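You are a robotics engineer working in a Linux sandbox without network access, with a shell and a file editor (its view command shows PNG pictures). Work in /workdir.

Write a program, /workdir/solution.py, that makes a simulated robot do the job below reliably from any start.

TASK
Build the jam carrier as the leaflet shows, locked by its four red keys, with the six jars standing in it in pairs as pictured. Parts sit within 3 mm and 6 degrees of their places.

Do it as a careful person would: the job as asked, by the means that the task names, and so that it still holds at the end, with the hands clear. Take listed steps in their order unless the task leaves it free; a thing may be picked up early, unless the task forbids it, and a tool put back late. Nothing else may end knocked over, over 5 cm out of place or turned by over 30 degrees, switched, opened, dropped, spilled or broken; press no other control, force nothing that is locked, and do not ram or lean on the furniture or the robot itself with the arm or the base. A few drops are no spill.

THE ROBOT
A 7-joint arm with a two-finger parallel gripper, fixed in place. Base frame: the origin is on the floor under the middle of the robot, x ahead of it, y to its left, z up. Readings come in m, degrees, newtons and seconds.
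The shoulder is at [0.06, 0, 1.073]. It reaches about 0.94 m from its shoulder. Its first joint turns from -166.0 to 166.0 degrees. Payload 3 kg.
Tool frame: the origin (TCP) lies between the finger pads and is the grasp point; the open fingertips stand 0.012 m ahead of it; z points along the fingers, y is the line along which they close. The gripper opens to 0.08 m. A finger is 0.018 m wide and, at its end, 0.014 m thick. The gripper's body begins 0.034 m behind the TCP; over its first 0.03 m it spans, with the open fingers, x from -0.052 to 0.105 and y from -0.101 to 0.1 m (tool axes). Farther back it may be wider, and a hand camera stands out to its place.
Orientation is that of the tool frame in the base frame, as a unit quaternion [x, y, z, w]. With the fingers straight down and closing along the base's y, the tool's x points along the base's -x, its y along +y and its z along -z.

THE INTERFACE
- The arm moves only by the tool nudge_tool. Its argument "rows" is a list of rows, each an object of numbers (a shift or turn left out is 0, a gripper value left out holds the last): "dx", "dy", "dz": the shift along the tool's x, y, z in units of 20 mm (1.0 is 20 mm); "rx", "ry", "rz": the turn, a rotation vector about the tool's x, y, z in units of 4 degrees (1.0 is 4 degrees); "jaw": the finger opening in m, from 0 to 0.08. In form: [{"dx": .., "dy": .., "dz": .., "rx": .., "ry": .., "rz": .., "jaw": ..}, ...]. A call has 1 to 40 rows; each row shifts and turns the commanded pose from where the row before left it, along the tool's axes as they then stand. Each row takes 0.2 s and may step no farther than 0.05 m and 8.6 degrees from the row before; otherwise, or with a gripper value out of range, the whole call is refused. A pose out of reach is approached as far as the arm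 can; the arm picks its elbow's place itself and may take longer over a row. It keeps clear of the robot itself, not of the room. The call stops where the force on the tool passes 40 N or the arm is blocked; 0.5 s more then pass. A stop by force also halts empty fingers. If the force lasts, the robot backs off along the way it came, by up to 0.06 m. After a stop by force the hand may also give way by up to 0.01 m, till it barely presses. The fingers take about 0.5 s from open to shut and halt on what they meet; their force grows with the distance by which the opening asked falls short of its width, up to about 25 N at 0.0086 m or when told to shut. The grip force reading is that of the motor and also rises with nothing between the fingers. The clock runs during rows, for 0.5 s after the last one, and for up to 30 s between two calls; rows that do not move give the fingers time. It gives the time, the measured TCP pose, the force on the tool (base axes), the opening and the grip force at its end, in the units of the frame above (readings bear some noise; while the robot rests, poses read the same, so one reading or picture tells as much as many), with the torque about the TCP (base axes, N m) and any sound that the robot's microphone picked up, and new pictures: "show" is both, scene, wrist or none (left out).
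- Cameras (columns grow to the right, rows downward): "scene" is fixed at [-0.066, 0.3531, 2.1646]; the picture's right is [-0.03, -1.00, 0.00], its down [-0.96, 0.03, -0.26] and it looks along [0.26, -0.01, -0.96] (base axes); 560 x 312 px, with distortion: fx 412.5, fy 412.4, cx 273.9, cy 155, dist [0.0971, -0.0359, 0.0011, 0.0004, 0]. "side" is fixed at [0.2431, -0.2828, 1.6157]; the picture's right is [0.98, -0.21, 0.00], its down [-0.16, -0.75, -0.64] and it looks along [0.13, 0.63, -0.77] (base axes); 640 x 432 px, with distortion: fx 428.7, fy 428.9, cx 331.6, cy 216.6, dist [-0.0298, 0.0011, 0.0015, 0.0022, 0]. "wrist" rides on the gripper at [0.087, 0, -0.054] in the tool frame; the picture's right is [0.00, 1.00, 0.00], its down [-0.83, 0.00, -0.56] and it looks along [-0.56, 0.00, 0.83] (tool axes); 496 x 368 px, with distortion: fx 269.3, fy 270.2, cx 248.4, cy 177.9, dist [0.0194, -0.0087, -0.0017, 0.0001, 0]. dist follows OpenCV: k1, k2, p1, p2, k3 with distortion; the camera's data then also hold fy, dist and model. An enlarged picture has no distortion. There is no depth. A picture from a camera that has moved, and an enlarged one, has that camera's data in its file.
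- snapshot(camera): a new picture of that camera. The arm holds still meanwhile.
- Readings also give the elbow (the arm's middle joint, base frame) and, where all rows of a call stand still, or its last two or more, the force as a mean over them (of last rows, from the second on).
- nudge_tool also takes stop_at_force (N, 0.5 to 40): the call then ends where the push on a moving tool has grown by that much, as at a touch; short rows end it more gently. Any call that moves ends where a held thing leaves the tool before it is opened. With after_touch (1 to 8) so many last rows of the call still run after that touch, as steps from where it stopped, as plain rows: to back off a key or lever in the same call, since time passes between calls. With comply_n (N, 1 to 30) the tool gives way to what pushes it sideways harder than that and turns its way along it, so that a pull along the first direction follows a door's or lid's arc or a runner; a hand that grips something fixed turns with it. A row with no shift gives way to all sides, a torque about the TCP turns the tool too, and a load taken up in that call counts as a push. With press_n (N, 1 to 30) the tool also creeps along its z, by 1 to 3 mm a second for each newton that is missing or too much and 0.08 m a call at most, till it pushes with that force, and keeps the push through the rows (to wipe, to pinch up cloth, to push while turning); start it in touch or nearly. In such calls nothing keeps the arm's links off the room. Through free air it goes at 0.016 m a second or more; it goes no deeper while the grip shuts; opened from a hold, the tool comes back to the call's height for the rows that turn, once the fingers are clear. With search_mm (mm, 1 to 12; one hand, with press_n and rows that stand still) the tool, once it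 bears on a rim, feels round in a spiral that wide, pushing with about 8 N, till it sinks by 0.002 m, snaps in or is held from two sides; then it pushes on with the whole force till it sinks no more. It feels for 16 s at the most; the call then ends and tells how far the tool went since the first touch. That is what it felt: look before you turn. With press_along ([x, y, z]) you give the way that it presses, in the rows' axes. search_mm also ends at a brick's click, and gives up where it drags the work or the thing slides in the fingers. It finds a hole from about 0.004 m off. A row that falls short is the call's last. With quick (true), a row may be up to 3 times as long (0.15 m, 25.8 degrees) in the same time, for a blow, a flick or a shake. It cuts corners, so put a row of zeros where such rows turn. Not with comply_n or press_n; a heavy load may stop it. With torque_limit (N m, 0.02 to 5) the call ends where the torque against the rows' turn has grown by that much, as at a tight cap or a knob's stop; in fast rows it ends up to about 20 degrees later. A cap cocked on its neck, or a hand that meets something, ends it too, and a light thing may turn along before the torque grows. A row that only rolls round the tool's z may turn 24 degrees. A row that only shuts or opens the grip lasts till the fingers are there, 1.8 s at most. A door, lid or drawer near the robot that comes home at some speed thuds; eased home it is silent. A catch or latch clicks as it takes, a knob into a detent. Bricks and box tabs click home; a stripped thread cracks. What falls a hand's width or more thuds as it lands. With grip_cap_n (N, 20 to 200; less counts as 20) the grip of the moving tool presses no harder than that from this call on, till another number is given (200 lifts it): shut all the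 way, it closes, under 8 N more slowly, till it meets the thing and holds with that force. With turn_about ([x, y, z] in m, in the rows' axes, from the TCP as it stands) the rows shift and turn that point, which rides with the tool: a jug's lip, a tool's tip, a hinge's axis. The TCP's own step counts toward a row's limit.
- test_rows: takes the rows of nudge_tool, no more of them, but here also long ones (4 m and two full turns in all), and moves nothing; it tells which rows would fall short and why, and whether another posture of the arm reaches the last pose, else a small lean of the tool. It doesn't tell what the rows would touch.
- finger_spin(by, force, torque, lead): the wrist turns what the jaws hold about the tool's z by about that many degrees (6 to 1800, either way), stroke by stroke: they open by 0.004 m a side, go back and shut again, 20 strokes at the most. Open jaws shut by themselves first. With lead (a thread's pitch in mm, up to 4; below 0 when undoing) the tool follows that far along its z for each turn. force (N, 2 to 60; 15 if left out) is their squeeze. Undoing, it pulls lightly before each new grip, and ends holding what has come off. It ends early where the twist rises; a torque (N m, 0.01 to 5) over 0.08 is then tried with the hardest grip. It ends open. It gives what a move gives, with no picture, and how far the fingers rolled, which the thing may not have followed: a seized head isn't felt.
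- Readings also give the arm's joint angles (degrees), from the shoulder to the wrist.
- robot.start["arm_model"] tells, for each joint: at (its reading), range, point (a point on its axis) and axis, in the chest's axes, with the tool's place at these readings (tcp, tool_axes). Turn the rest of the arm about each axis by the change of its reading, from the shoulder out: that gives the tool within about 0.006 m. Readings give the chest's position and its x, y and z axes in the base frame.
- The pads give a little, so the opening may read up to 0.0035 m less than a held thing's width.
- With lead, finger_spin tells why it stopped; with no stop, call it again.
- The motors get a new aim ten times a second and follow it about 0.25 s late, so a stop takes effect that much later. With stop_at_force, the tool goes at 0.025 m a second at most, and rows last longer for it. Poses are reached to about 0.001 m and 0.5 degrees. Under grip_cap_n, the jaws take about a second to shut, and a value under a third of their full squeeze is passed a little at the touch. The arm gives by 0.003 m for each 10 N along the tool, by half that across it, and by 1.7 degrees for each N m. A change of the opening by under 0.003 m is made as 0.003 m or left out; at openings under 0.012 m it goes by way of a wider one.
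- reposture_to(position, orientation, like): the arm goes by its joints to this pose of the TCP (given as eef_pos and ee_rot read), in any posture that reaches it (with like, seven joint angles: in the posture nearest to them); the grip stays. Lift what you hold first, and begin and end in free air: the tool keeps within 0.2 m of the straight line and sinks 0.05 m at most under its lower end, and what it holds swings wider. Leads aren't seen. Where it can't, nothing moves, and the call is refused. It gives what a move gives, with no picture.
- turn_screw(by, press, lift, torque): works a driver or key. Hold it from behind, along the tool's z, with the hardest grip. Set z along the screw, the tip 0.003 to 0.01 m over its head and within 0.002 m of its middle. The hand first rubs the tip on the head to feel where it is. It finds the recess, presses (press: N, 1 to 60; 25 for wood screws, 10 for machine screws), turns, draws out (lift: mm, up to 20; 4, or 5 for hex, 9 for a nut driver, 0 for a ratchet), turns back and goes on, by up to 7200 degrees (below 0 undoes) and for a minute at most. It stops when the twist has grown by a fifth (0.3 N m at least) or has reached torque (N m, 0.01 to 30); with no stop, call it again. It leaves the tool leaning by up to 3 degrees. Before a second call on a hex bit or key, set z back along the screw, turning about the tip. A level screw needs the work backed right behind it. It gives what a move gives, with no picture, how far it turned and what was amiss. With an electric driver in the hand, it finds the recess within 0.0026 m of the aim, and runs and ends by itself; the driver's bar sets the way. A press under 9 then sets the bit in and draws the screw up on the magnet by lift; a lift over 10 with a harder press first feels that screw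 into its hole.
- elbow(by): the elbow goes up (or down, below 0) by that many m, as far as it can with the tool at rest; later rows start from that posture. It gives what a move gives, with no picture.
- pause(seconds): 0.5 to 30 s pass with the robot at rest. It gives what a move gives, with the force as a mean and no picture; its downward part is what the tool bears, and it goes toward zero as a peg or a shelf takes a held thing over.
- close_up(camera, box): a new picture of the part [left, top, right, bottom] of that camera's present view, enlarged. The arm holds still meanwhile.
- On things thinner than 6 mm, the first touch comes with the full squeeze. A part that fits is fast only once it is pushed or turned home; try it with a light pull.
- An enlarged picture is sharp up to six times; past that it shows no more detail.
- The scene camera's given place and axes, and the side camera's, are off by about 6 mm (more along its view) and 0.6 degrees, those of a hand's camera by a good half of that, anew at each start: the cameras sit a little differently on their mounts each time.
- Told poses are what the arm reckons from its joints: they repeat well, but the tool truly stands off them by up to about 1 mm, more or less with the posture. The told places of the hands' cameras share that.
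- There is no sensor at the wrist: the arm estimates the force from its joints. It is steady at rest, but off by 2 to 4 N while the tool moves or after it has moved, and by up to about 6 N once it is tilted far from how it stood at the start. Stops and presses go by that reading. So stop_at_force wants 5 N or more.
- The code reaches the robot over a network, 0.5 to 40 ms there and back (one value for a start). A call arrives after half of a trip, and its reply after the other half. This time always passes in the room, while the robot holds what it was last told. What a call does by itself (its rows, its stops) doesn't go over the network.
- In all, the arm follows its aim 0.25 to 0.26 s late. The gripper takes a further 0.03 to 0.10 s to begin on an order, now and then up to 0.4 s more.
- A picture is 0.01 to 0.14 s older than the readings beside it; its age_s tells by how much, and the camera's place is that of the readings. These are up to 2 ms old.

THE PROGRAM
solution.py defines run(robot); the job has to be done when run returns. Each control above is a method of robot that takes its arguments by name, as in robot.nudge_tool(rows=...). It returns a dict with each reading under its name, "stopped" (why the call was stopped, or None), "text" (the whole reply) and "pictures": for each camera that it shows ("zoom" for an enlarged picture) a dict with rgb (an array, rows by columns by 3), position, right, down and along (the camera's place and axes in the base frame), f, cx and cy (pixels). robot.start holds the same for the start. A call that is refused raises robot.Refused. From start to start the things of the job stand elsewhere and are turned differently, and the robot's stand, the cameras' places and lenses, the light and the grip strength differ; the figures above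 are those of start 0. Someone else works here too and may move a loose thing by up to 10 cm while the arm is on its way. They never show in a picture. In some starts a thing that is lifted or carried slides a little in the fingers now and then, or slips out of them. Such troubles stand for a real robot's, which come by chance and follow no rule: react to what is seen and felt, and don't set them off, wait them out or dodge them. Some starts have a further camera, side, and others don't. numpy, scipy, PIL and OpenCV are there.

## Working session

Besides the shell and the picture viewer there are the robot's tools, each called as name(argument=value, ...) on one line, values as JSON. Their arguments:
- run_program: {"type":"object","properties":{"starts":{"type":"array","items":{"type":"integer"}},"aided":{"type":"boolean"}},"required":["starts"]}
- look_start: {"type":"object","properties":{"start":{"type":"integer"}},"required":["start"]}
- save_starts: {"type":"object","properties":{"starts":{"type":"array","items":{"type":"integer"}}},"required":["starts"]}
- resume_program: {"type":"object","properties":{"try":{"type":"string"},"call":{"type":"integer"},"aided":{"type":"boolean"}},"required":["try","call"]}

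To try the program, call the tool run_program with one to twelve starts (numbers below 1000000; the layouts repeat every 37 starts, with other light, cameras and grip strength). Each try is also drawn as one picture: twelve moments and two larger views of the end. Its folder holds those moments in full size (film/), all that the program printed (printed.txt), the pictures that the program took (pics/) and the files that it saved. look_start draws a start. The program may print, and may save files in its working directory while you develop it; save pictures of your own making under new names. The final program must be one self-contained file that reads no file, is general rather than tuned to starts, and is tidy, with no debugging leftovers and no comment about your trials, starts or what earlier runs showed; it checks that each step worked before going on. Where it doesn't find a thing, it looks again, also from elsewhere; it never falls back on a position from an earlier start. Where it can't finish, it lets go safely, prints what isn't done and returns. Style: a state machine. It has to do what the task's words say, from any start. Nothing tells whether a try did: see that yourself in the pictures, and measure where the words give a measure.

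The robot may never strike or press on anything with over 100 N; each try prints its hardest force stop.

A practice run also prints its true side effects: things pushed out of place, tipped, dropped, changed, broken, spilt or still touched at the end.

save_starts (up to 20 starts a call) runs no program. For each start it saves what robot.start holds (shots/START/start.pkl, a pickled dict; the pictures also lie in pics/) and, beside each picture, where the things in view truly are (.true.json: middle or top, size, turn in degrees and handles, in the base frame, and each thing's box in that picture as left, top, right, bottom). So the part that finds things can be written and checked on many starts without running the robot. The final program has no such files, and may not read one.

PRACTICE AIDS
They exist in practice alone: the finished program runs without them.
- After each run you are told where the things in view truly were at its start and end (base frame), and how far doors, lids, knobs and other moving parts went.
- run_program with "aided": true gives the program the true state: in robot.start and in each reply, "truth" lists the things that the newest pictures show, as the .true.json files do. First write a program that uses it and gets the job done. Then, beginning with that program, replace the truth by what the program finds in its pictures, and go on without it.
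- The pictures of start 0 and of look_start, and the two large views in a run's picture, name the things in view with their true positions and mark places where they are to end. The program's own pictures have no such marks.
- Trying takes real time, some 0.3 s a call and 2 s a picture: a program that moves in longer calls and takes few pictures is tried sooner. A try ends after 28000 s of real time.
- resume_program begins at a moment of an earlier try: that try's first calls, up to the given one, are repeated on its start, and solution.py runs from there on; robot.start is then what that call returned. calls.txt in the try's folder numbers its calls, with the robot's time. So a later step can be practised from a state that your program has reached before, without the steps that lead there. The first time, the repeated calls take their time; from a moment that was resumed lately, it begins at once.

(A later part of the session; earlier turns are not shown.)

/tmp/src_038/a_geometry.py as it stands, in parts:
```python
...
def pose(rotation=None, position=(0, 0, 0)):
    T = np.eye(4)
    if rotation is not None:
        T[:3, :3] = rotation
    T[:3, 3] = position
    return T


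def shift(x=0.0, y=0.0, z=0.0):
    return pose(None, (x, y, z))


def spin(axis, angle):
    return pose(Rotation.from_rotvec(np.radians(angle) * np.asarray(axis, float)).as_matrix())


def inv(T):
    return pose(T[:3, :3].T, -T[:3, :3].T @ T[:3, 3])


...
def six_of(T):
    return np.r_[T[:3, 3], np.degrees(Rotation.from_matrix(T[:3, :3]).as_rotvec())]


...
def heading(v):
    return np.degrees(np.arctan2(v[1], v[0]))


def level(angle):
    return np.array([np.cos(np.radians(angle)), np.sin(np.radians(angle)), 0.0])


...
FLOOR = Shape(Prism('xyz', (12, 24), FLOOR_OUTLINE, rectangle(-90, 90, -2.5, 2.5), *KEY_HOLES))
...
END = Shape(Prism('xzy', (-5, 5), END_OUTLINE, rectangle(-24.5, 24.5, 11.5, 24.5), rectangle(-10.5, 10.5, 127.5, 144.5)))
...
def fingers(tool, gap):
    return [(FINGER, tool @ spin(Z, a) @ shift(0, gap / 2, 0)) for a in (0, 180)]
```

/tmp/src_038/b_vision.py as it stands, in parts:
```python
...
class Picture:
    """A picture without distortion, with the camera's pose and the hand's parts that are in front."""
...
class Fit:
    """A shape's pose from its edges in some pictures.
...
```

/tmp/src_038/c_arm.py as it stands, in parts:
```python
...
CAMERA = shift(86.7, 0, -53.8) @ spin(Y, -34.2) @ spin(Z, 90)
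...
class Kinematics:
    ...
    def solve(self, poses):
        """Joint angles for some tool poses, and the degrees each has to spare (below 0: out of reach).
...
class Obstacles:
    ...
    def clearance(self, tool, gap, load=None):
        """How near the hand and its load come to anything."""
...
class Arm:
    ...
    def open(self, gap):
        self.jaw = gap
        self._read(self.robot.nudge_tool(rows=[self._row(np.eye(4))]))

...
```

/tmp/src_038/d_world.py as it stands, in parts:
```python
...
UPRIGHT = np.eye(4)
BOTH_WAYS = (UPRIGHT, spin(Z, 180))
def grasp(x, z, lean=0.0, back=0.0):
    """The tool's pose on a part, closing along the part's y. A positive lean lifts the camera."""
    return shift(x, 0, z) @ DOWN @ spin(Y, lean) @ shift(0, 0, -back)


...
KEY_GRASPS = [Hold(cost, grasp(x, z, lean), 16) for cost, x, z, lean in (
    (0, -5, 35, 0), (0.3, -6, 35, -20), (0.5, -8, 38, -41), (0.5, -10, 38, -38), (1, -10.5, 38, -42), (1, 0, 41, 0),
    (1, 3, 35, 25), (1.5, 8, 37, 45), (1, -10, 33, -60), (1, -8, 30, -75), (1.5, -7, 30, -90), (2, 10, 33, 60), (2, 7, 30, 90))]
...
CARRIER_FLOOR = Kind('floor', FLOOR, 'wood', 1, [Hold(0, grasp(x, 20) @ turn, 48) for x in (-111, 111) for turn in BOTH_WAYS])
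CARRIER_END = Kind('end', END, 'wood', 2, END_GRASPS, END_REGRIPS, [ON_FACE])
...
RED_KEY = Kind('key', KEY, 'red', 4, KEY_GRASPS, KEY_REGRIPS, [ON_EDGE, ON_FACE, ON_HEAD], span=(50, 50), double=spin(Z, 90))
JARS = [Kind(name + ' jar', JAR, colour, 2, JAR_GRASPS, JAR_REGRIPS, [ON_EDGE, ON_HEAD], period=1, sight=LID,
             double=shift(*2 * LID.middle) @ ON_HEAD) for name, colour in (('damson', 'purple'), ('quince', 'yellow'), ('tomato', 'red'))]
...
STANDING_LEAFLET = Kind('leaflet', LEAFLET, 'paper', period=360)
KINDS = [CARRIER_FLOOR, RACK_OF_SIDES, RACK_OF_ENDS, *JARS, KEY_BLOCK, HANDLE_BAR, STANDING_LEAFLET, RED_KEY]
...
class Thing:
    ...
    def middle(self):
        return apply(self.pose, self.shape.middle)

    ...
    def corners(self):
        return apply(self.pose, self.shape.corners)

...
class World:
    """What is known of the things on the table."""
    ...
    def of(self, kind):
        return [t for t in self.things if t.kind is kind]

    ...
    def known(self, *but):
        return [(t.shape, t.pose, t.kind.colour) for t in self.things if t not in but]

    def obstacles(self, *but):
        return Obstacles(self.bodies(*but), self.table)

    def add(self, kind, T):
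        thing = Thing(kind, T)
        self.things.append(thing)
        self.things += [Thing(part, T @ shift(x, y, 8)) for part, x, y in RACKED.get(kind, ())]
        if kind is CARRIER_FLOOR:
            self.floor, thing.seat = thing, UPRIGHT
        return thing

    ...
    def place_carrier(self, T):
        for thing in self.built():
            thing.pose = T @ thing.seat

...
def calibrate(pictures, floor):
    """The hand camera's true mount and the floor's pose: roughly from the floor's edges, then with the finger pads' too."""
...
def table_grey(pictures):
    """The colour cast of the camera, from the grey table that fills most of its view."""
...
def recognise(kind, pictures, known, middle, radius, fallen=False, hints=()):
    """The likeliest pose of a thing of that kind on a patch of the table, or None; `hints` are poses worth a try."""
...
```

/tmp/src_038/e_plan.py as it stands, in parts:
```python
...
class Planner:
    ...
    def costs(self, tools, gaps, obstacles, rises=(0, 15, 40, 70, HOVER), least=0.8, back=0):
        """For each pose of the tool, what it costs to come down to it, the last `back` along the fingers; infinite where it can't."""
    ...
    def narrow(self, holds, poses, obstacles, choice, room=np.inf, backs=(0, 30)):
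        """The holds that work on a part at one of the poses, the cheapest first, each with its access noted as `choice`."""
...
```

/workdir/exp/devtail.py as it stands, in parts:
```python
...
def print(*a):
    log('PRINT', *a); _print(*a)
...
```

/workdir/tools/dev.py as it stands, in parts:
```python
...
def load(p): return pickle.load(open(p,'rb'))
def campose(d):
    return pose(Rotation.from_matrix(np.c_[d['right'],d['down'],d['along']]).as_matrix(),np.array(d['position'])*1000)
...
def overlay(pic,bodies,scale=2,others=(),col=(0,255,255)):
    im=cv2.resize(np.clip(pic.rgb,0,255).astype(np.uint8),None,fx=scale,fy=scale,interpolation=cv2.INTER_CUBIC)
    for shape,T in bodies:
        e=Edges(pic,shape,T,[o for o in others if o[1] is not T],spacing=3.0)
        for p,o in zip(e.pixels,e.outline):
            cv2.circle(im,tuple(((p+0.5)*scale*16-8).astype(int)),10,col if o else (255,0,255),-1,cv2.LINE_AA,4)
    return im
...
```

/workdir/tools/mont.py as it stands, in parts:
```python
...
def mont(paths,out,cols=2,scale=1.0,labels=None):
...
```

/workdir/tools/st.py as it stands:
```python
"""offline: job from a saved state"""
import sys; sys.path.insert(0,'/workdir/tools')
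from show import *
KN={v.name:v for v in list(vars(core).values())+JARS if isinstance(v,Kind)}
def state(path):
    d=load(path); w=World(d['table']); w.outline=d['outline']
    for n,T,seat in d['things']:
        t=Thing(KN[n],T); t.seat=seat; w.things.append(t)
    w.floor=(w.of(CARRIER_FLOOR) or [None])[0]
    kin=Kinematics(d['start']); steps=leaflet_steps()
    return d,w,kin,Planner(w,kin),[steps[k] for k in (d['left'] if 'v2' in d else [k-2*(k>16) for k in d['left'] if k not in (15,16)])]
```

```bash
cd /workdir && cat > tools/fin.py <<'E'
"""pictures of a run of the final build (no log): Run(dir, floor xy yaw).pic(n, gap)"""
import sys,json; sys.path.insert(0,'/workdir/tools')
from st import *
from PIL import Image
np.set_printoptions(precision=1,suppress=True,linewidth=220)
class Run:
    def __init__(s,d,floor):
        s.d=d; n=int(d.split('start')[1])
        s.ns=[int(os.path.basename(f).split('_')[0]) for f in sorted(glob.glob(d+'/pics/*.json')) if '/000_' not in f]
        s.told=shift(87,0,-54)@pose(CAMERA[:3,:3]); s.mount,s.grey=CAMERA,(0,0); s.told=CAMERA
        ps=[s.pic(k,80) for k in s.ns[:8]]; s.grey=table_grey(ps[:5])
        for p in ps: p.grey=s.grey
        F=recognise(CARRIER_FLOOR,ps[:5],[],np.r_[floor[:2],740.],60)
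        s.mount,s.floor=calibrate(ps,F); s.table=s.floor[2,3]
        print('mount',six_of(inv(CAMERA)@s.mount),'floor',s.floor[:3,3],heading(s.floor[:3,0]))
    def tool(s,n): return campose(json.load(open(glob.glob(f'{s.d}/pics/{n:03d}_*.json')[0])))@inv(s.told)
    def pic(s,n,gap):
        f=glob.glob(f'{s.d}/pics/{n:03d}_*.json')[0]; j=json.load(open(f)); j['rgb']=np.array(Image.open(f[:-4]+'png').convert('RGB'))
        return Picture(j,s.tool(n),s.mount,fingers(s.tool(n),gap),s.grey)
E
cat > /tmp/d36.py <<'E'
import sys; sys.path.insert(0,'/workdir/tools')
from fin import *
r=Run('runs/038_start36',(358,519,145))
F=recognise(CARRIER_FLOOR,[r.pic(97,80),r.pic(99,80)],[],np.r_[420,540,r.table],150); print('site',F[:3,3],heading(F[:3,0]))
if F[0,0]>0: F=F@spin(Z,180)
ims=[]
def end_at(n,ms):
    T=recognise(CARRIER_END,[r.pic(k,24) for k in ms],[],np.r_[n,r.table],30,True); return T
for group,lean in (((110,115,121,124,127),None),((147,152,158,161,175,181,185,198,205,208),None),((230,234,240,243,245),None)):
    t=r.tool(group[0]); lean=np.degrees(np.arcsin(t[2,0])); print('lean',lean,'tool',t[:3,3])
    held=inv(grasp(0,152,5*round(lean/5)))
    for n in group:
        p=r.pic(n,10)
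        f=Fit(END,p.tool@held,[p],(1,.2,1,.2,1,.2),p.tool,[],'wood'); held=inv(p.tool)@f.pose
        g=shift(*F[:2,3],r.table)@spin(Z,heading(F[:3,0]))
        c=Fit(FLOOR,g,[p],(6,2,.7,.1,.1,1),g,[(END,f.pose)])
        if c.support>.5 and n not in(110,147,230): F=c.pose
        def rel(T):
            R=inv(F)@T; R=R@(spin(Z,-90) if R[1,0]>0 else spin(Z,90)); return six_of(R)
        print(n,'held',six_of(held@grasp(0,152,5*round(lean/5))),'%.2f %d'%(f.support,f.seen),'| carrier',F[:3,3],'%.1f %.2f'%(heading(F[:3,0]),c.support),'| end in carrier',rel(f.pose),'nominal',rel(p.tool@inv(grasp(0,152,5*round(lean/5)))))
        if n in (121,158,161,240): ims.append(overlay(p,[(END,f.pose),(FLOOR,F)],2,[(END,f.pose),(FLOOR,F)]))
mont(ims,'pics/m.png',2,0.95)
E
OMP_NUM_THREADS=1 python /tmp/d36.py; grep -n "^CAMERA" src/*.py
```

```text
mount [ 2.2  2.1  2.  -0.2  0.1 -0.1] floor [357.5 519.5 739.6] 145.12045606850015
site [419.6 559.4 739.8] -24.921796722100595
lean -0.5319724034892002 tool [187.6 735.2 936. ]
110 held [ 0.5 -0.   0.3 -0.  -0.2 -0.1] 0.90 181 | carrier [419.6 559.4 739.8] 155.1 0.00 | end in carrier [285.9 -61.6  43.7  -0.4  -0.6  85.2] nominal [285.9 -61.6  44.   -0.3  -0.5  85.1]
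115 held [ 0.1 -0.1  0.5 -0.   0.1 -0.1] 0.85 184 | carrier [419.  559.7 738.8] 155.1 0.75 | end in carrier [-142.3    0.2   45.3   -0.3    0.1   -0.3] nominal [-142.3    0.6   45.7   -0.2    0.    -0.4]
121 held [ 1.  -0.1  0.3 -0.1  0.6 -0.1] 0.88 180 | carrier [419.1 559.5 739. ] 155.1 0.78 | end in carrier [-142.8   -2.2    1.4   -0.3    0.1    0.1] nominal [-142.7    0.4    1.7    0.3    0.     0. ]
124 held [ 1.2 -0.   0.2 -0.2  0.5 -0.1] 0.86 180 | carrier [419.2 559.7 739.2] 155.2 0.74 | end in carrier [-119.7   -2.     1.1   -0.2    0.3   -0.5] nominal [-119.2    0.5    1.3    0.3    0.1   -0.6]
127 held [ 1.1 -0.   0.2 -0.3  0.6  0. ] 0.83 180 | carrier [416.1 561.7 739.4] 155.3 0.82 | end in carrier [-94.8  -2.4   0.9  -0.2   0.5  -0.2] nominal [-94.    0.2   1.1   0.4   0.2  -0.2]
lean -10.237697711147632 tool [211.6 777.9 935.7]
147 held [ 0.1 -0.1  1.5  0.1 -0.2 -0.1] 0.84 159 | carrier [416.1 561.7 739.4] 155.3 0.00 | end in carrier [ 277.5 -110.6   43.    -0.3   -0.5   85.2] nominal [ 276.8 -110.2   44.5   -0.1   -0.4   85.1]
152 held [ 0.4 -0.   1.3  0.1  0.5 -0.1] 0.83 159 | carrier [416.8 562.  739.1] 155.2 0.81 | end in carrier [142.    2.   45.2   0.8  -0.1  -0.3] nominal [142.3   0.5  46.6   0.4  -0.2  -0.4]
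158 held [ 0.7 -0.   1.2  0.1  1.1 -0.1] 0.88 160 | carrier [416.8 562.  739.1] 155.2 0.81 | end in carrier [142.1   1.5   1.1   0.7  -0.3  -0.3] nominal [142.3  -1.9   2.4  -0.4  -0.4  -0.4]
161 held [ 0.2 -0.   1.4 -0.6  0.7  0.3] 0.83 161 | carrier [426.  558.4 739.2] 156.0 0.82 | end in carrier [131.7  -3.    1.2   0.2  -1.4  -1.4] nominal [130.   -4.7   2.5  -0.5  -0.8  -1.2]
175 held [ 0.8 -0.1  1.2 -0.   0.9 -0.1] 0.81 159 | carrier [426.4 557.8 739.2] 156.0 0.83 | end in carrier [142.    2.9  45.8   0.7  -0.1  -0. ] nominal [142.    0.1  47.1  -0.1  -0.1  -0.1]
181 held [ 0.8 -0.  -0.8 -0.   1.  -0.1] 0.88 169 | carrier [426.5 557.4 739.5] 156.0 0.84 | end in carrier [142.3   2.    0.9   0.5  -0.2   0. ] nominal [142.3  -1.6   0.3  -0.5  -0.2  -0. ]
185 held [ 0.9 -0.  -0.9 -0.4  0.8  0.1] 0.84 169 | carrier [437.9 553.6 739.2] 156.6 0.85 | end in carrier [131.9  -0.7   1.    0.3  -0.6  -0.7] nominal [130.8  -4.    0.3  -0.5  -0.2  -0.7]
198 held [ 1.1 -0.  -1.  -0.   0.9 -0.1] 0.80 169 | carrier [438.  553.6 739. ] 156.5 0.84 | end in carrier [141.1   4.   46.    0.6   0.4  -0. ] nominal [141.1   0.4  45.3  -0.3   0.4  -0.2]
205 held [ 0.8 -0.  -2.7 -0.1  1.  -0.1] 0.86 173 | carrier [438.1 553.4 738.9] 156.5 0.84 | end in carrier [142.9   2.4   1.2   0.5  -0.2  -0.1] nominal [142.7  -1.6  -1.3  -0.5  -0.1  -0.2]
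208 held [ 0.3 -0.1 -2.9 -0.7  1.3  0.2] 0.80 175 | carrier [447.6 549.8 739.2] 157.1 0.83 | end in carrier [131.6  -0.1   1.3   0.8  -1.2  -0.9] nominal [129.7  -4.3  -1.5  -0.5  -0.5  -0.8]
lean 0.37673503459596613 tool [199.4 465.7 928.2]
230 held [-1.  -0.1  1.3 -0.  -0.8  0. ] 0.78 162 | carrier [447.6 549.8 739.2] 157.1 0.00 | end in carrier [197.5 175.3  35.7   0.3  -0.3 -37.5] nominal [195.7 173.   37.   -0.4  -0.1 -37.5]
234 held [-0.9 -0.1  1.3 -0.  -0.6  0. ] 0.82 163 | carrier [447.1 549.3 740. ] 157.1 0.73 | end in carrier [142.7  -0.8  44.7  -0.3   0.3  -0.1] nominal [142.7   1.8  46.    0.4   0.3  -0.1]
240 held [-0.9 -0.1  1.9 -0.  -0.8 -0. ] 0.89 163 | carrier [447.6 549.4 739.7] 157.1 0.73 | end in carrier [143.    0.5   0.4  -0.2  -0.2  -0.1] nominal [143.    3.4   2.3   0.5  -0.2  -0.1]
243 held [-0.9 -0.1  1.7 -0.3 -0.7  0.1] 0.87 161 | carrier [447.7 549.  739.7] 157.2 0.68 | end in carrier [120.6  -0.6   0.5  -0.2  -0.5  -0.4] nominal [119.8   2.3   2.2   0.5  -0.2  -0.3]
245 held [-1.  -0.1  1.9 -0.7 -0.7  0.2] 0.81 161 | carrier [449.2 547.5 739.8] 157.2 0.71 | end in carrier [95.  -0.   0.4 -0.1 -1.1 -0.4] nominal [93.2  2.7  2.3  0.5 -0.4 -0.2]
src/c_arm.py:6:CAMERA = shift(86.7, 0, -53.8) @ spin(Y, -34.2) @ spin(Z, 90)
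```

View /workdir/pics/m.png

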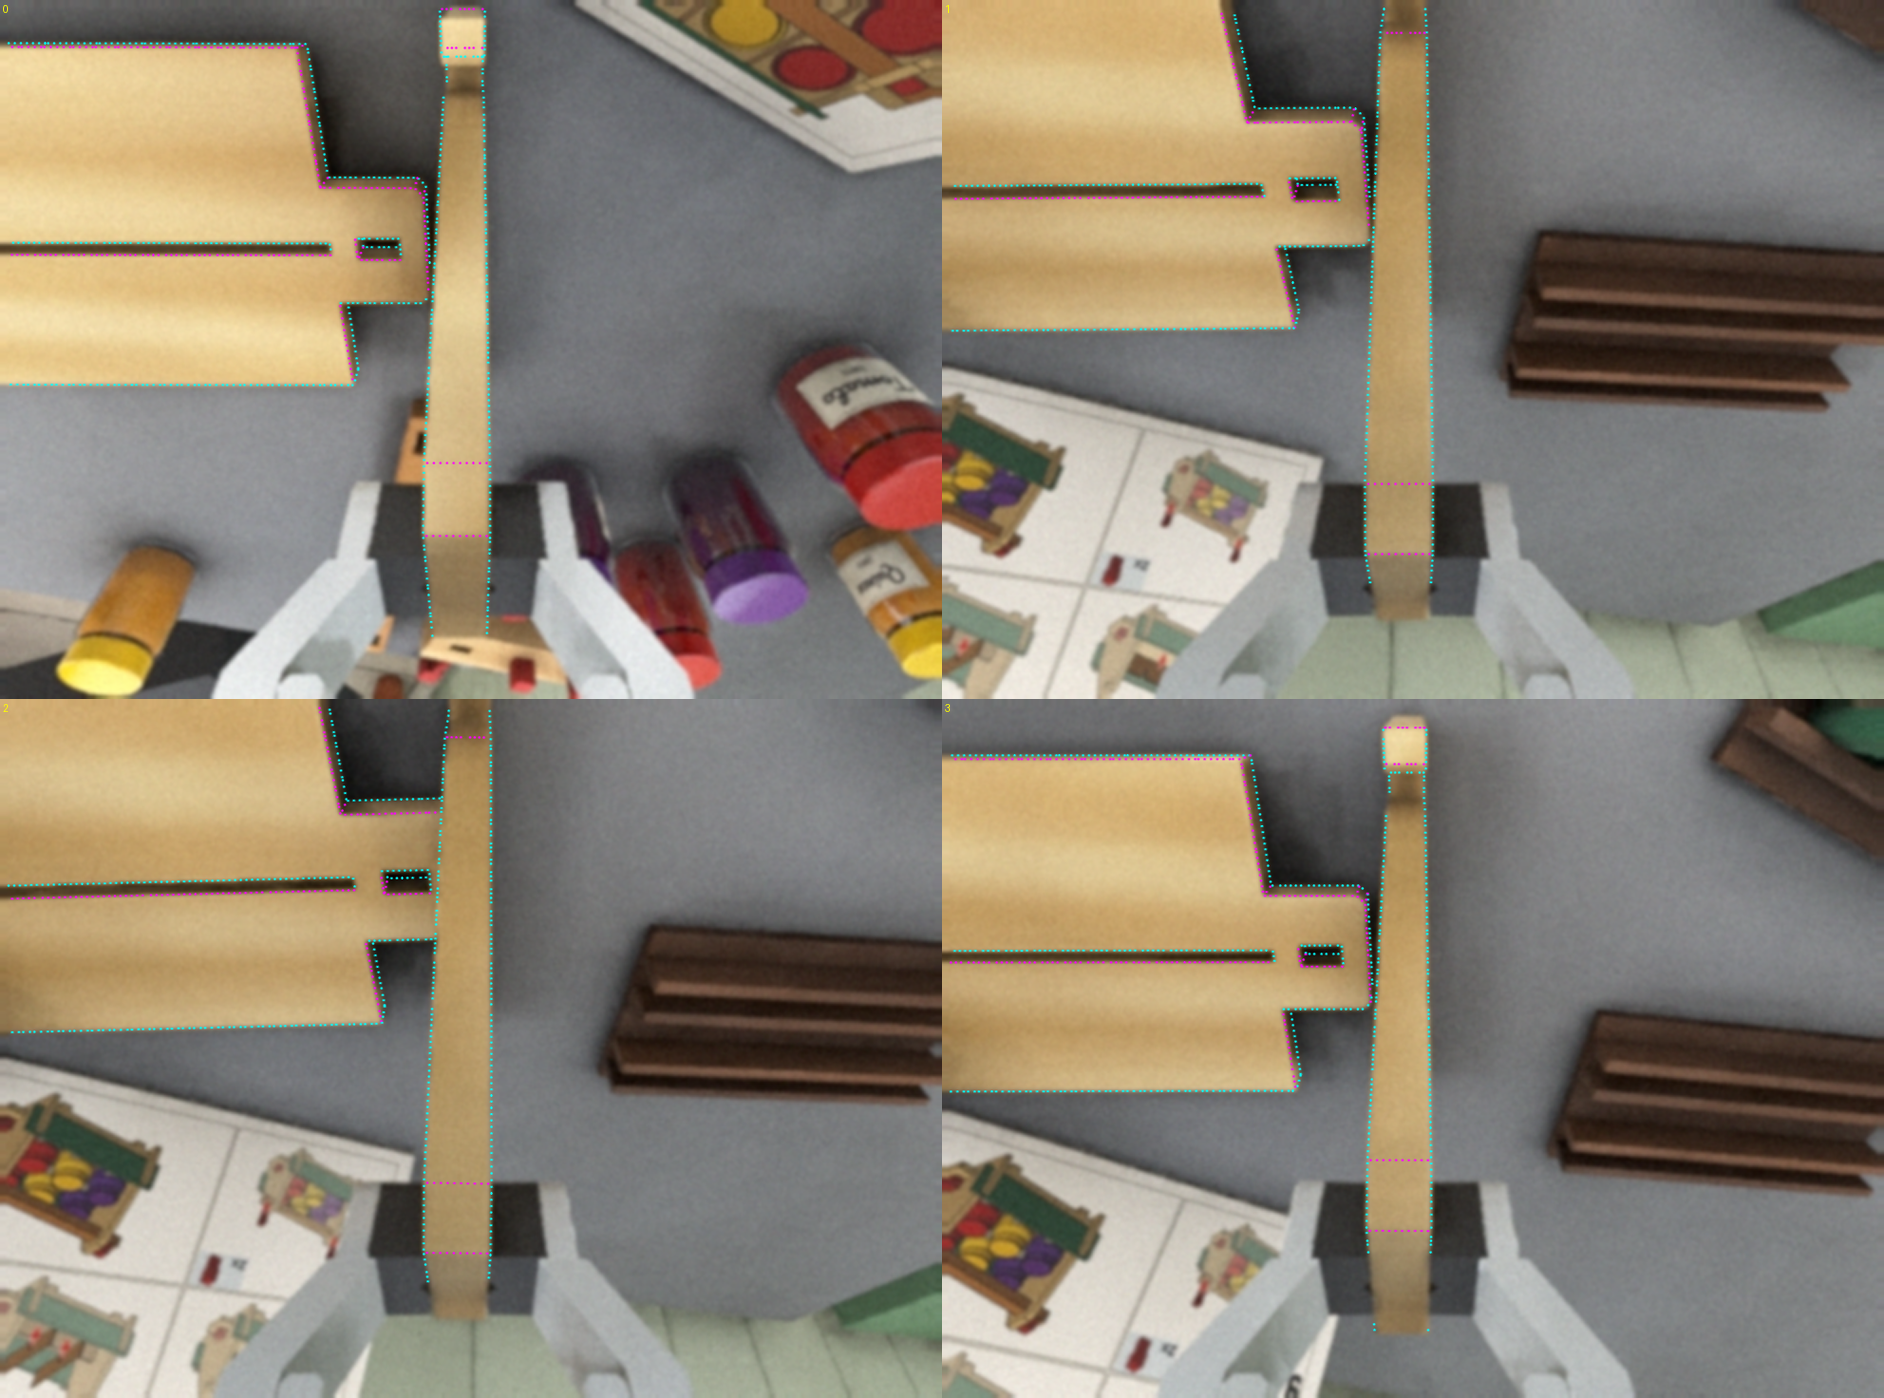

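```bash
cd /workdir && cat >> tools/fin.py <<'E'
def survey(r,start):
    ps=[r.pic(k,80) for k in r.ns[:8]]; w=World(r.table); kin=Kinematics(start); w.add(CARRIER_FLOOR,r.floor)
    j=json.load(open(r.d+'/pics/000_scene.json')); eye,along=np.array(j['position'])*1000,np.array(j['along'])
    out=lambda a,far: np.r_[kin.shoulder[:2],r.table]+far*level(a)
    ahead=heading(eye+along*(r.table-eye[2])/along[2]-kin.shoulder); middle=out(ahead,600)
    for kind in KINDS:
        while len(w.of(kind))<kind.count:
            w.add(kind,recognise(kind,ps,w.known(),*((out(ahead,870),300) if kind is STANDING_LEAFLET else (middle,650))))
    w.outline=ConvexHull(np.vstack([t.corners[:,:2] for t in w.things])).equations
    pickle.dump(dict(v2=1,table=w.table,outline=w.outline,things=[(t.kind.name,t.pose,t.seat) for t in w.things],mount=r.mount,grey=r.grey,left=list(range(17)),start=start),open(r.d+'/world.pkl','wb'))
E
cat > /tmp/w.py <<'E'
import sys; sys.path.insert(0,'/workdir/tools')
from fin import *
n=int(sys.argv[1]); r=Run(f'runs/038_start{n}',{32:(504,597),36:(358,519)}[n]); survey(r,load('runs/036_start30/state_0033.pkl')['start'])
E
export OMP_NUM_THREADS=1; python /tmp/w.py 32 & python /tmp/w.py 36; wait
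cat > /tmp/p32.py <<'E'
import sys; sys.path.insert(0,'/workdir/tools')
from st import *
np.set_printoptions(precision=1,suppress=True,linewidth=220)
d,w,kin,pl,steps=state('runs/038_start32/world.pkl'); print(kin.shoulder)
near,far=sorted(w.of(CARRIER_END),key=lambda t:np.linalg.norm(t.middle-kin.shoulder)); w.things.remove(near); print(far.middle,heading(far.pose[:3,0]))
ob=w.obstacles()
for x,z in ((0,152),(18,140),(-18,140),(30,115),(-30,115),(42,88),(-42,88)):
    row=[]
    for lean in (0,20,-20,30,-30,45,-45,60,-60,75,-75,90,-90):
        tools=[far.pose@t@grasp(x,z,lean) for t in BOTH_WAYS]
        c=pl.costs(tools,24,ob); sp=kin.solve(tools)[1]
        row.append('%d:%s(%.0f)'%(lean,'-' if c.min()==np.inf else '%.1f'%c.min(),sp.max()))
    print(x,z,' '.join(row))
d,w,kin,pl,steps=state('runs/038_start36/world.pkl')
w.things=[t for t in w.things if not(t.kind is JARS[1] and np.linalg.norm(t.middle[:2]-(450,480))<150)]
for t,s in zip(w.of(CARRIER_END),steps[:2]): t.seat=s.goals[0][0]
w.floor.seat=UPRIGHT
for xy,yaw in (((419.6,559.4),155.1),((426,558),156),((438,553.6),156.6),((449.5,547.3),157.2),((449.5,547.3),155)):
    w.place_carrier(shift(*xy,w.table)@spin(Z,yaw)); out=[]
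    for step in steps[2:4]:
        entries=[w.floor.pose@e for _,e in step.goals]
        a=pl.narrow(RED_KEY.grasps,entries,w.obstacles(*w.of(RED_KEY)),'drop',room=4,backs=(0,))
        tools=[entries[0]@h.pose for h in KEY_GRASPS[2:5]]
        out.append((len(a),kin.solve(tools)[1].round(),[round(w.obstacles().clearance(T,20),1) for T in tools]))
    print(xy,yaw,out)
E
python /tmp/p32.py; sed -n 1,140p src/c_arm.py
```

```text
mount [ 1.4 -1.   2.9  0.1  0.   0.5] floor [503.  596.9 740.2] -48.710227983517846
mount [ 2.2  2.1  2.  -0.2  0.1 -0.1] floor [357.5 519.5 739.6] 145.12045606850015
[  60.1    0.1 1073. ]
[368.  845.1 827.5] 117.493426318256
0 152 0:-(-99) 20:-(-99) -20:-(-99) 30:-(-99) -30:-(-99) 45:-(-99) -45:-(-99) 60:-(-99) -60:-(-99) 75:3.7(3) -75:-(3) 90:-(-99) -90:-(-99)
18 140 0:-(-99) 20:-(-99) -20:-(-99) 30:-(-99) -30:-(-99) 45:-(-99) -45:-(-99) 60:0.4(11) -60:-(-99) 75:0.7(13) -75:-(-99) 90:1.9(8) -90:-(-99)
-18 140 0:-(-99) 20:-(-99) -20:-(-99) 30:-(-99) -30:-(-99) 45:-(-99) -45:-(-99) 60:-(-99) -60:0.4(11) 75:-(-99) -75:-(13) 90:-(-99) -90:-(8)
30 115 0:-(-99) 20:-(-99) -20:-(-99) 30:-(-99) -30:-(-99) 45:2.3(5) -45:-(-99) 60:0.2(13) -60:-(-99) 75:0.7(14) -75:-(-99) 90:-(9) -90:-(-99)
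-30 115 0:-(-99) 20:-(-99) -20:-(-99) 30:-(-99) -30:-(-99) 45:-(-99) -45:2.3(5) 60:-(-99) -60:0.2(13) 75:-(-99) -75:0.7(14) 90:-(-99) -90:-(9)
42 88 0:-(-99) 20:-(-99) -20:-(-99) 30:-(-99) -30:-(-99) 45:0.8(9) -45:-(-99) 60:0.3(15) -60:-(-99) 75:0.7(14) -75:-(-99) 90:-(7) -90:-(-99)
-42 88 0:-(-99) 20:-(-99) -20:-(-99) 30:-(-99) -30:-(-99) 45:-(-99) -45:0.8(9) 60:-(-99) -60:0.3(15) 75:-(-99) -75:1.4(14) 90:-(-99) -90:-(7)
(419.6, 559.4) 155.1 [(3, array([39., 40., 38.]), [np.float64(2.2), np.float64(4.1), np.float64(4.6)]), (3, array([18., 21., 17.]), [np.float64(2.2), np.float64(4.1), np.float64(4.6)])]
(426, 558) 156 [(3, array([36., 38., 34.]), [np.float64(2.2), np.float64(4.1), np.float64(4.6)]), (3, array([19., 22., 18.]), [np.float64(2.2), np.float64(4.1), np.float64(4.6)])]
(438, 553.6) 156.6 [(2, array([31., 34., 29.]), [np.float64(2.2), np.float64(4.1), np.float64(0.7)]), (3, array([20., 23., 19.]), [np.float64(2.2), np.float64(4.1), np.float64(4.6)])]
(449.5, 547.3) 157.2 [(0, array([27., 30., 25.]), [np.float64(-0.3), np.float64(-0.1), np.float64(-1.9)]), (3, array([22., 25., 20.]), [np.float64(2.2), np.float64(4.1), np.float64(4.6)])]
(449.5, 547.3) 155 [(2, array([31., 34., 30.]), [np.float64(1.0), np.float64(3.0), np.float64(0.2)]), (3, array([20., 23., 19.]), [np.float64(2.2), np.float64(4.1), np.float64(4.6)])]


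# ---------------------------------------------------------------- the arm

DOWN = pose(np.diag([-1.0, 1.0, -1.0]))
CAMERA = shift(86.7, 0, -53.8) @ spin(Y, -34.2) @ spin(Z, 90)


class Trouble(Exception):
    """A step has not gone as it should; `lost` is a thing that has to be found again."""

    def __init__(self, message, lost=None):
        super().__init__(message)
        self.lost = lost


class Kinematics:
    def __init__(self, start):
        model = start['arm_model']
        chest = pose(np.array(start['chest axes']).T, np.array(start['chest position']) * 1000)
        self.at, self.range = np.array(model['at']), np.array(model['range'])
        self.points = apply(chest, np.array(model['point']) * 1000)
        self.axes = unit(np.array(model['axis']) @ chest[:3, :3].T)
        self.tool = chest @ pose(Rotation.from_matrix(np.array(model['tool_axes']).T).as_matrix(), np.array(model['tcp']) * 1000)
        self.shoulder = self.points[0]

    def forward(self, q):
        """For rows of joint angles: the tool's poses, and the points and axes of the joints."""
        turns = Rotation.from_rotvec((np.radians(q - self.at)[..., None] * self.axes).reshape(-1, 3))
        links = np.tile(np.eye(4), (len(q), 7, 1, 1))
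        links[..., :3, :3] = turns.as_matrix().reshape(len(q), 7, 3, 3)
        links[..., :3, 3] = self.points - (links[..., :3, :3] @ self.points[..., None])[..., 0]
        for k in range(1, 7):
            links[:, k] = links[:, k - 1] @ links[:, k]
        points = (links[..., :3, :3] @ self.points[..., None])[..., 0] + links[..., :3, 3]
        return links[:, 6] @ self.tool, points, (links[..., :3, :3] @ self.axes[..., None])[..., 0]

    def forearm(self, q):
        """For rows of joint angles: the middles of balls that hold the wrist and the forearm, which bulges to one side."""
        _, points, axes = self.forward(q)
        return np.stack([points[:, 5] + share * (points[:, 3] - points[:, 5]) + aside * axes[:, 5]
                         for share, aside in ((0, 0), (0, 58), (0.18, 48), (0.38, 20), (0.6, 0))], 1)

    def solve(self, poses):
        """Joint angles for some tool poses, and the degrees each has to spare (below 0: out of reach).

        The elbow stays up and the wrist unflipped unless a joint comes near its limit.
        """
        poses = np.array(poses)
        q, spare = self.settle(poses, self._guess(poses, 0.0))
        for swivel, flipped in ((30, False), (-30, False), (55, False), (-55, False), (40, True), (-40, True)):
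            tight = np.flatnonzero((q[:, 3] > 42) & ((spare < 4) & (q[:, 5] < 0) if flipped else spare < 12))
            if len(tight):
                other, more = self.settle(poses[tight], self._guess(poses[tight], swivel, flipped))
                more -= abs(swivel) / 20
                better = more > spare[tight]
                q[tight[better]], spare[tight[better]] = other[better], more[better]
        return q, spare

    def leading_to(self, poses, q):
        """Like solve, but in postures from which the arm can go straight on to the joint angles q."""
        own, spare = self.solve(poses)
        odd = np.abs(own - q)[:, 4:].max(1) > 50
        if odd.any():
            own[odd], spare[odd] = self.settle(np.array(poses)[odd], q[odd])
        return own, np.where(np.abs(own - q)[:, 4:].max(1) > 50, -1, spare)

    def _guess(self, poses, swivel, flipped=False):
        wrist = poses[:, :3, 3] - 200 * poses[:, :3, 2] - self.shoulder
        bend = (-np.copysign(145, swivel), 25) if flipped else (0, 55)
        q = np.tile([0.0, 15, swivel, 110, *bend, 0], (len(poses), 1))
        q[:, 0] = heading(wrist.T) - swivel
        twist = self.forward(q)[0][:, :3, :3].transpose(0, 2, 1) @ poses[:, :3, :3]
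        roll = np.degrees(np.arctan2(twist[:, 1, 0] - twist[:, 0, 1], twist[:, 0, 0] + twist[:, 1, 1]))
        q[:, 6] = roll * np.sign(self.axes[6] @ self.tool[:3, 2])
        return q

    def settle(self, poses, q):
        """Like solve, but from given joint angles and keeping the elbow's swivel."""
        poses, q = np.array(poses), np.array(q, float)
        swivel, middle = q[:, 2].copy(), self.range[6].mean()
        for _ in range(24):
            tool, points, axes = self.forward(q)
            turn = Rotation.from_matrix(poses[:, :3, :3] @ tool[:, :3, :3].transpose(0, 2, 1)).as_rotvec()
            error = np.c_[(poses - tool)[:, :3, 3] / 300, turn, np.radians(swivel - q[:, 2])]
            J = np.concatenate([np.cross(axes, tool[:, None, :3, 3] - points) / 300, axes,
                                np.broadcast_to(np.eye(7)[2][:, None], (len(q), 7, 1))], 2)
            step = np.degrees(np.linalg.solve(J @ J.transpose(0, 2, 1) + 1e-3 * np.eye(7), J @ error[..., None])[..., 0])
            q += step * np.minimum(1, 25 / np.abs(step).max(1, keepdims=True).clip(1e-9))
            q[:, 3] = q[:, 3].clip(28, 179)
        q[:, 4], q[:, 6] = wrap(q[:, 4]), middle + wrap(q[:, 6] - middle)
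        spare = np.minimum(q - self.range[:, 0], self.range[:, 1] - q).min(1)
        spare = np.minimum(spare, q[:, 3] - 30)
        return q, np.where(np.abs(error[:, :6]).max(1) < 0.003, spare, -99.0)


@functools.lru_cache
def hand_blocks(gap):
    """The empty hand as boxes: their frames in the tool's frame, and their half sizes."""
    def block(x0, x1, y0, y1, z0, z1):
        return shift((x0 + x1) / 2, (y0 + y1) / 2, (z0 + z1) / 2), np.array([x1 - x0, y1 - y0, z1 - z0]) / 2

    blocks = [block(-21, 21, -102, 102, -50, -34), block(-30, 30, -102, 102, -102, -50),
              block(-52, -28, -19, 19, -87, -45), block(-45, 45, -45, 45, -240, -102), block(-35, 35, -95, 0, -175, -110),
              block(-12, 12, 0, 102, -118, -102), (CAMERA @ shift(0, 0, -6), np.array([14.0, 14.0, 16.0])),
              (shift(56, 0, -79) @ spin(Y, -22), np.array([38.0, 8.0, 8.0]))]
    for turn in (spin(Z, 0), spin(Z, 180)):
        for x, y0, y1, z0, z1 in ((9, 0, 14, -7, 12), (10.5, 6, 21, -16, -7), (10.5, 11, 27, -34, -16)):
            frame, half = block(-x, x, gap / 2 + y0, gap / 2 + y1, z0, z1)
            blocks.append((turn @ frame, half))
    return np.array([frame for frame, _ in blocks]), np.array([half for _, half in blocks])


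def blocks_of(gap, load):
    """The hand as boxes, with one more for a load that is given as its shape and its pose in the hand."""
    frames, halves = hand_blocks(round(gap))
    if load is None:
        return frames, halves
    shape, within = load
    return np.vstack([frames, [within @ shift(*shape.middle)]]), np.vstack([halves, (shape.high - shape.low) / 2])


def box_distance(points, half):
    d = np.abs(points) - half
    return np.linalg.norm(d.clip(0), axis=-1) + d.max(-1).clip(None, 0)


class Obstacles:
    """The table and the things on it, to be kept clear of."""
    FAR = 30.0

    def __init__(self, bodies, table):
        self.table = table
        points = np.vstack([np.empty((0, 3))] + [apply(T, shape.cloud) for shape, T in bodies])
        self.points = points[points[:, 2] > table + 4].astype(np.float32)

    def clearance(self, tool, gap, load=None):
        """How near the hand and its load come to anything."""
        frames, halves = blocks_of(gap, load)
        frames = tool @ frames
```

```bash
cd /workdir && wc -l src/*.py && md5sum solution.py
```

```text
   291 src/a_geometry.py
   391 src/b_vision.py
   283 src/c_arm.py
   256 src/d_world.py
   516 src/e_plan.py
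   761 src/f_job.py
  2498 total
443727c75b50570fa6bfd406ee4042b1  solution.py
```

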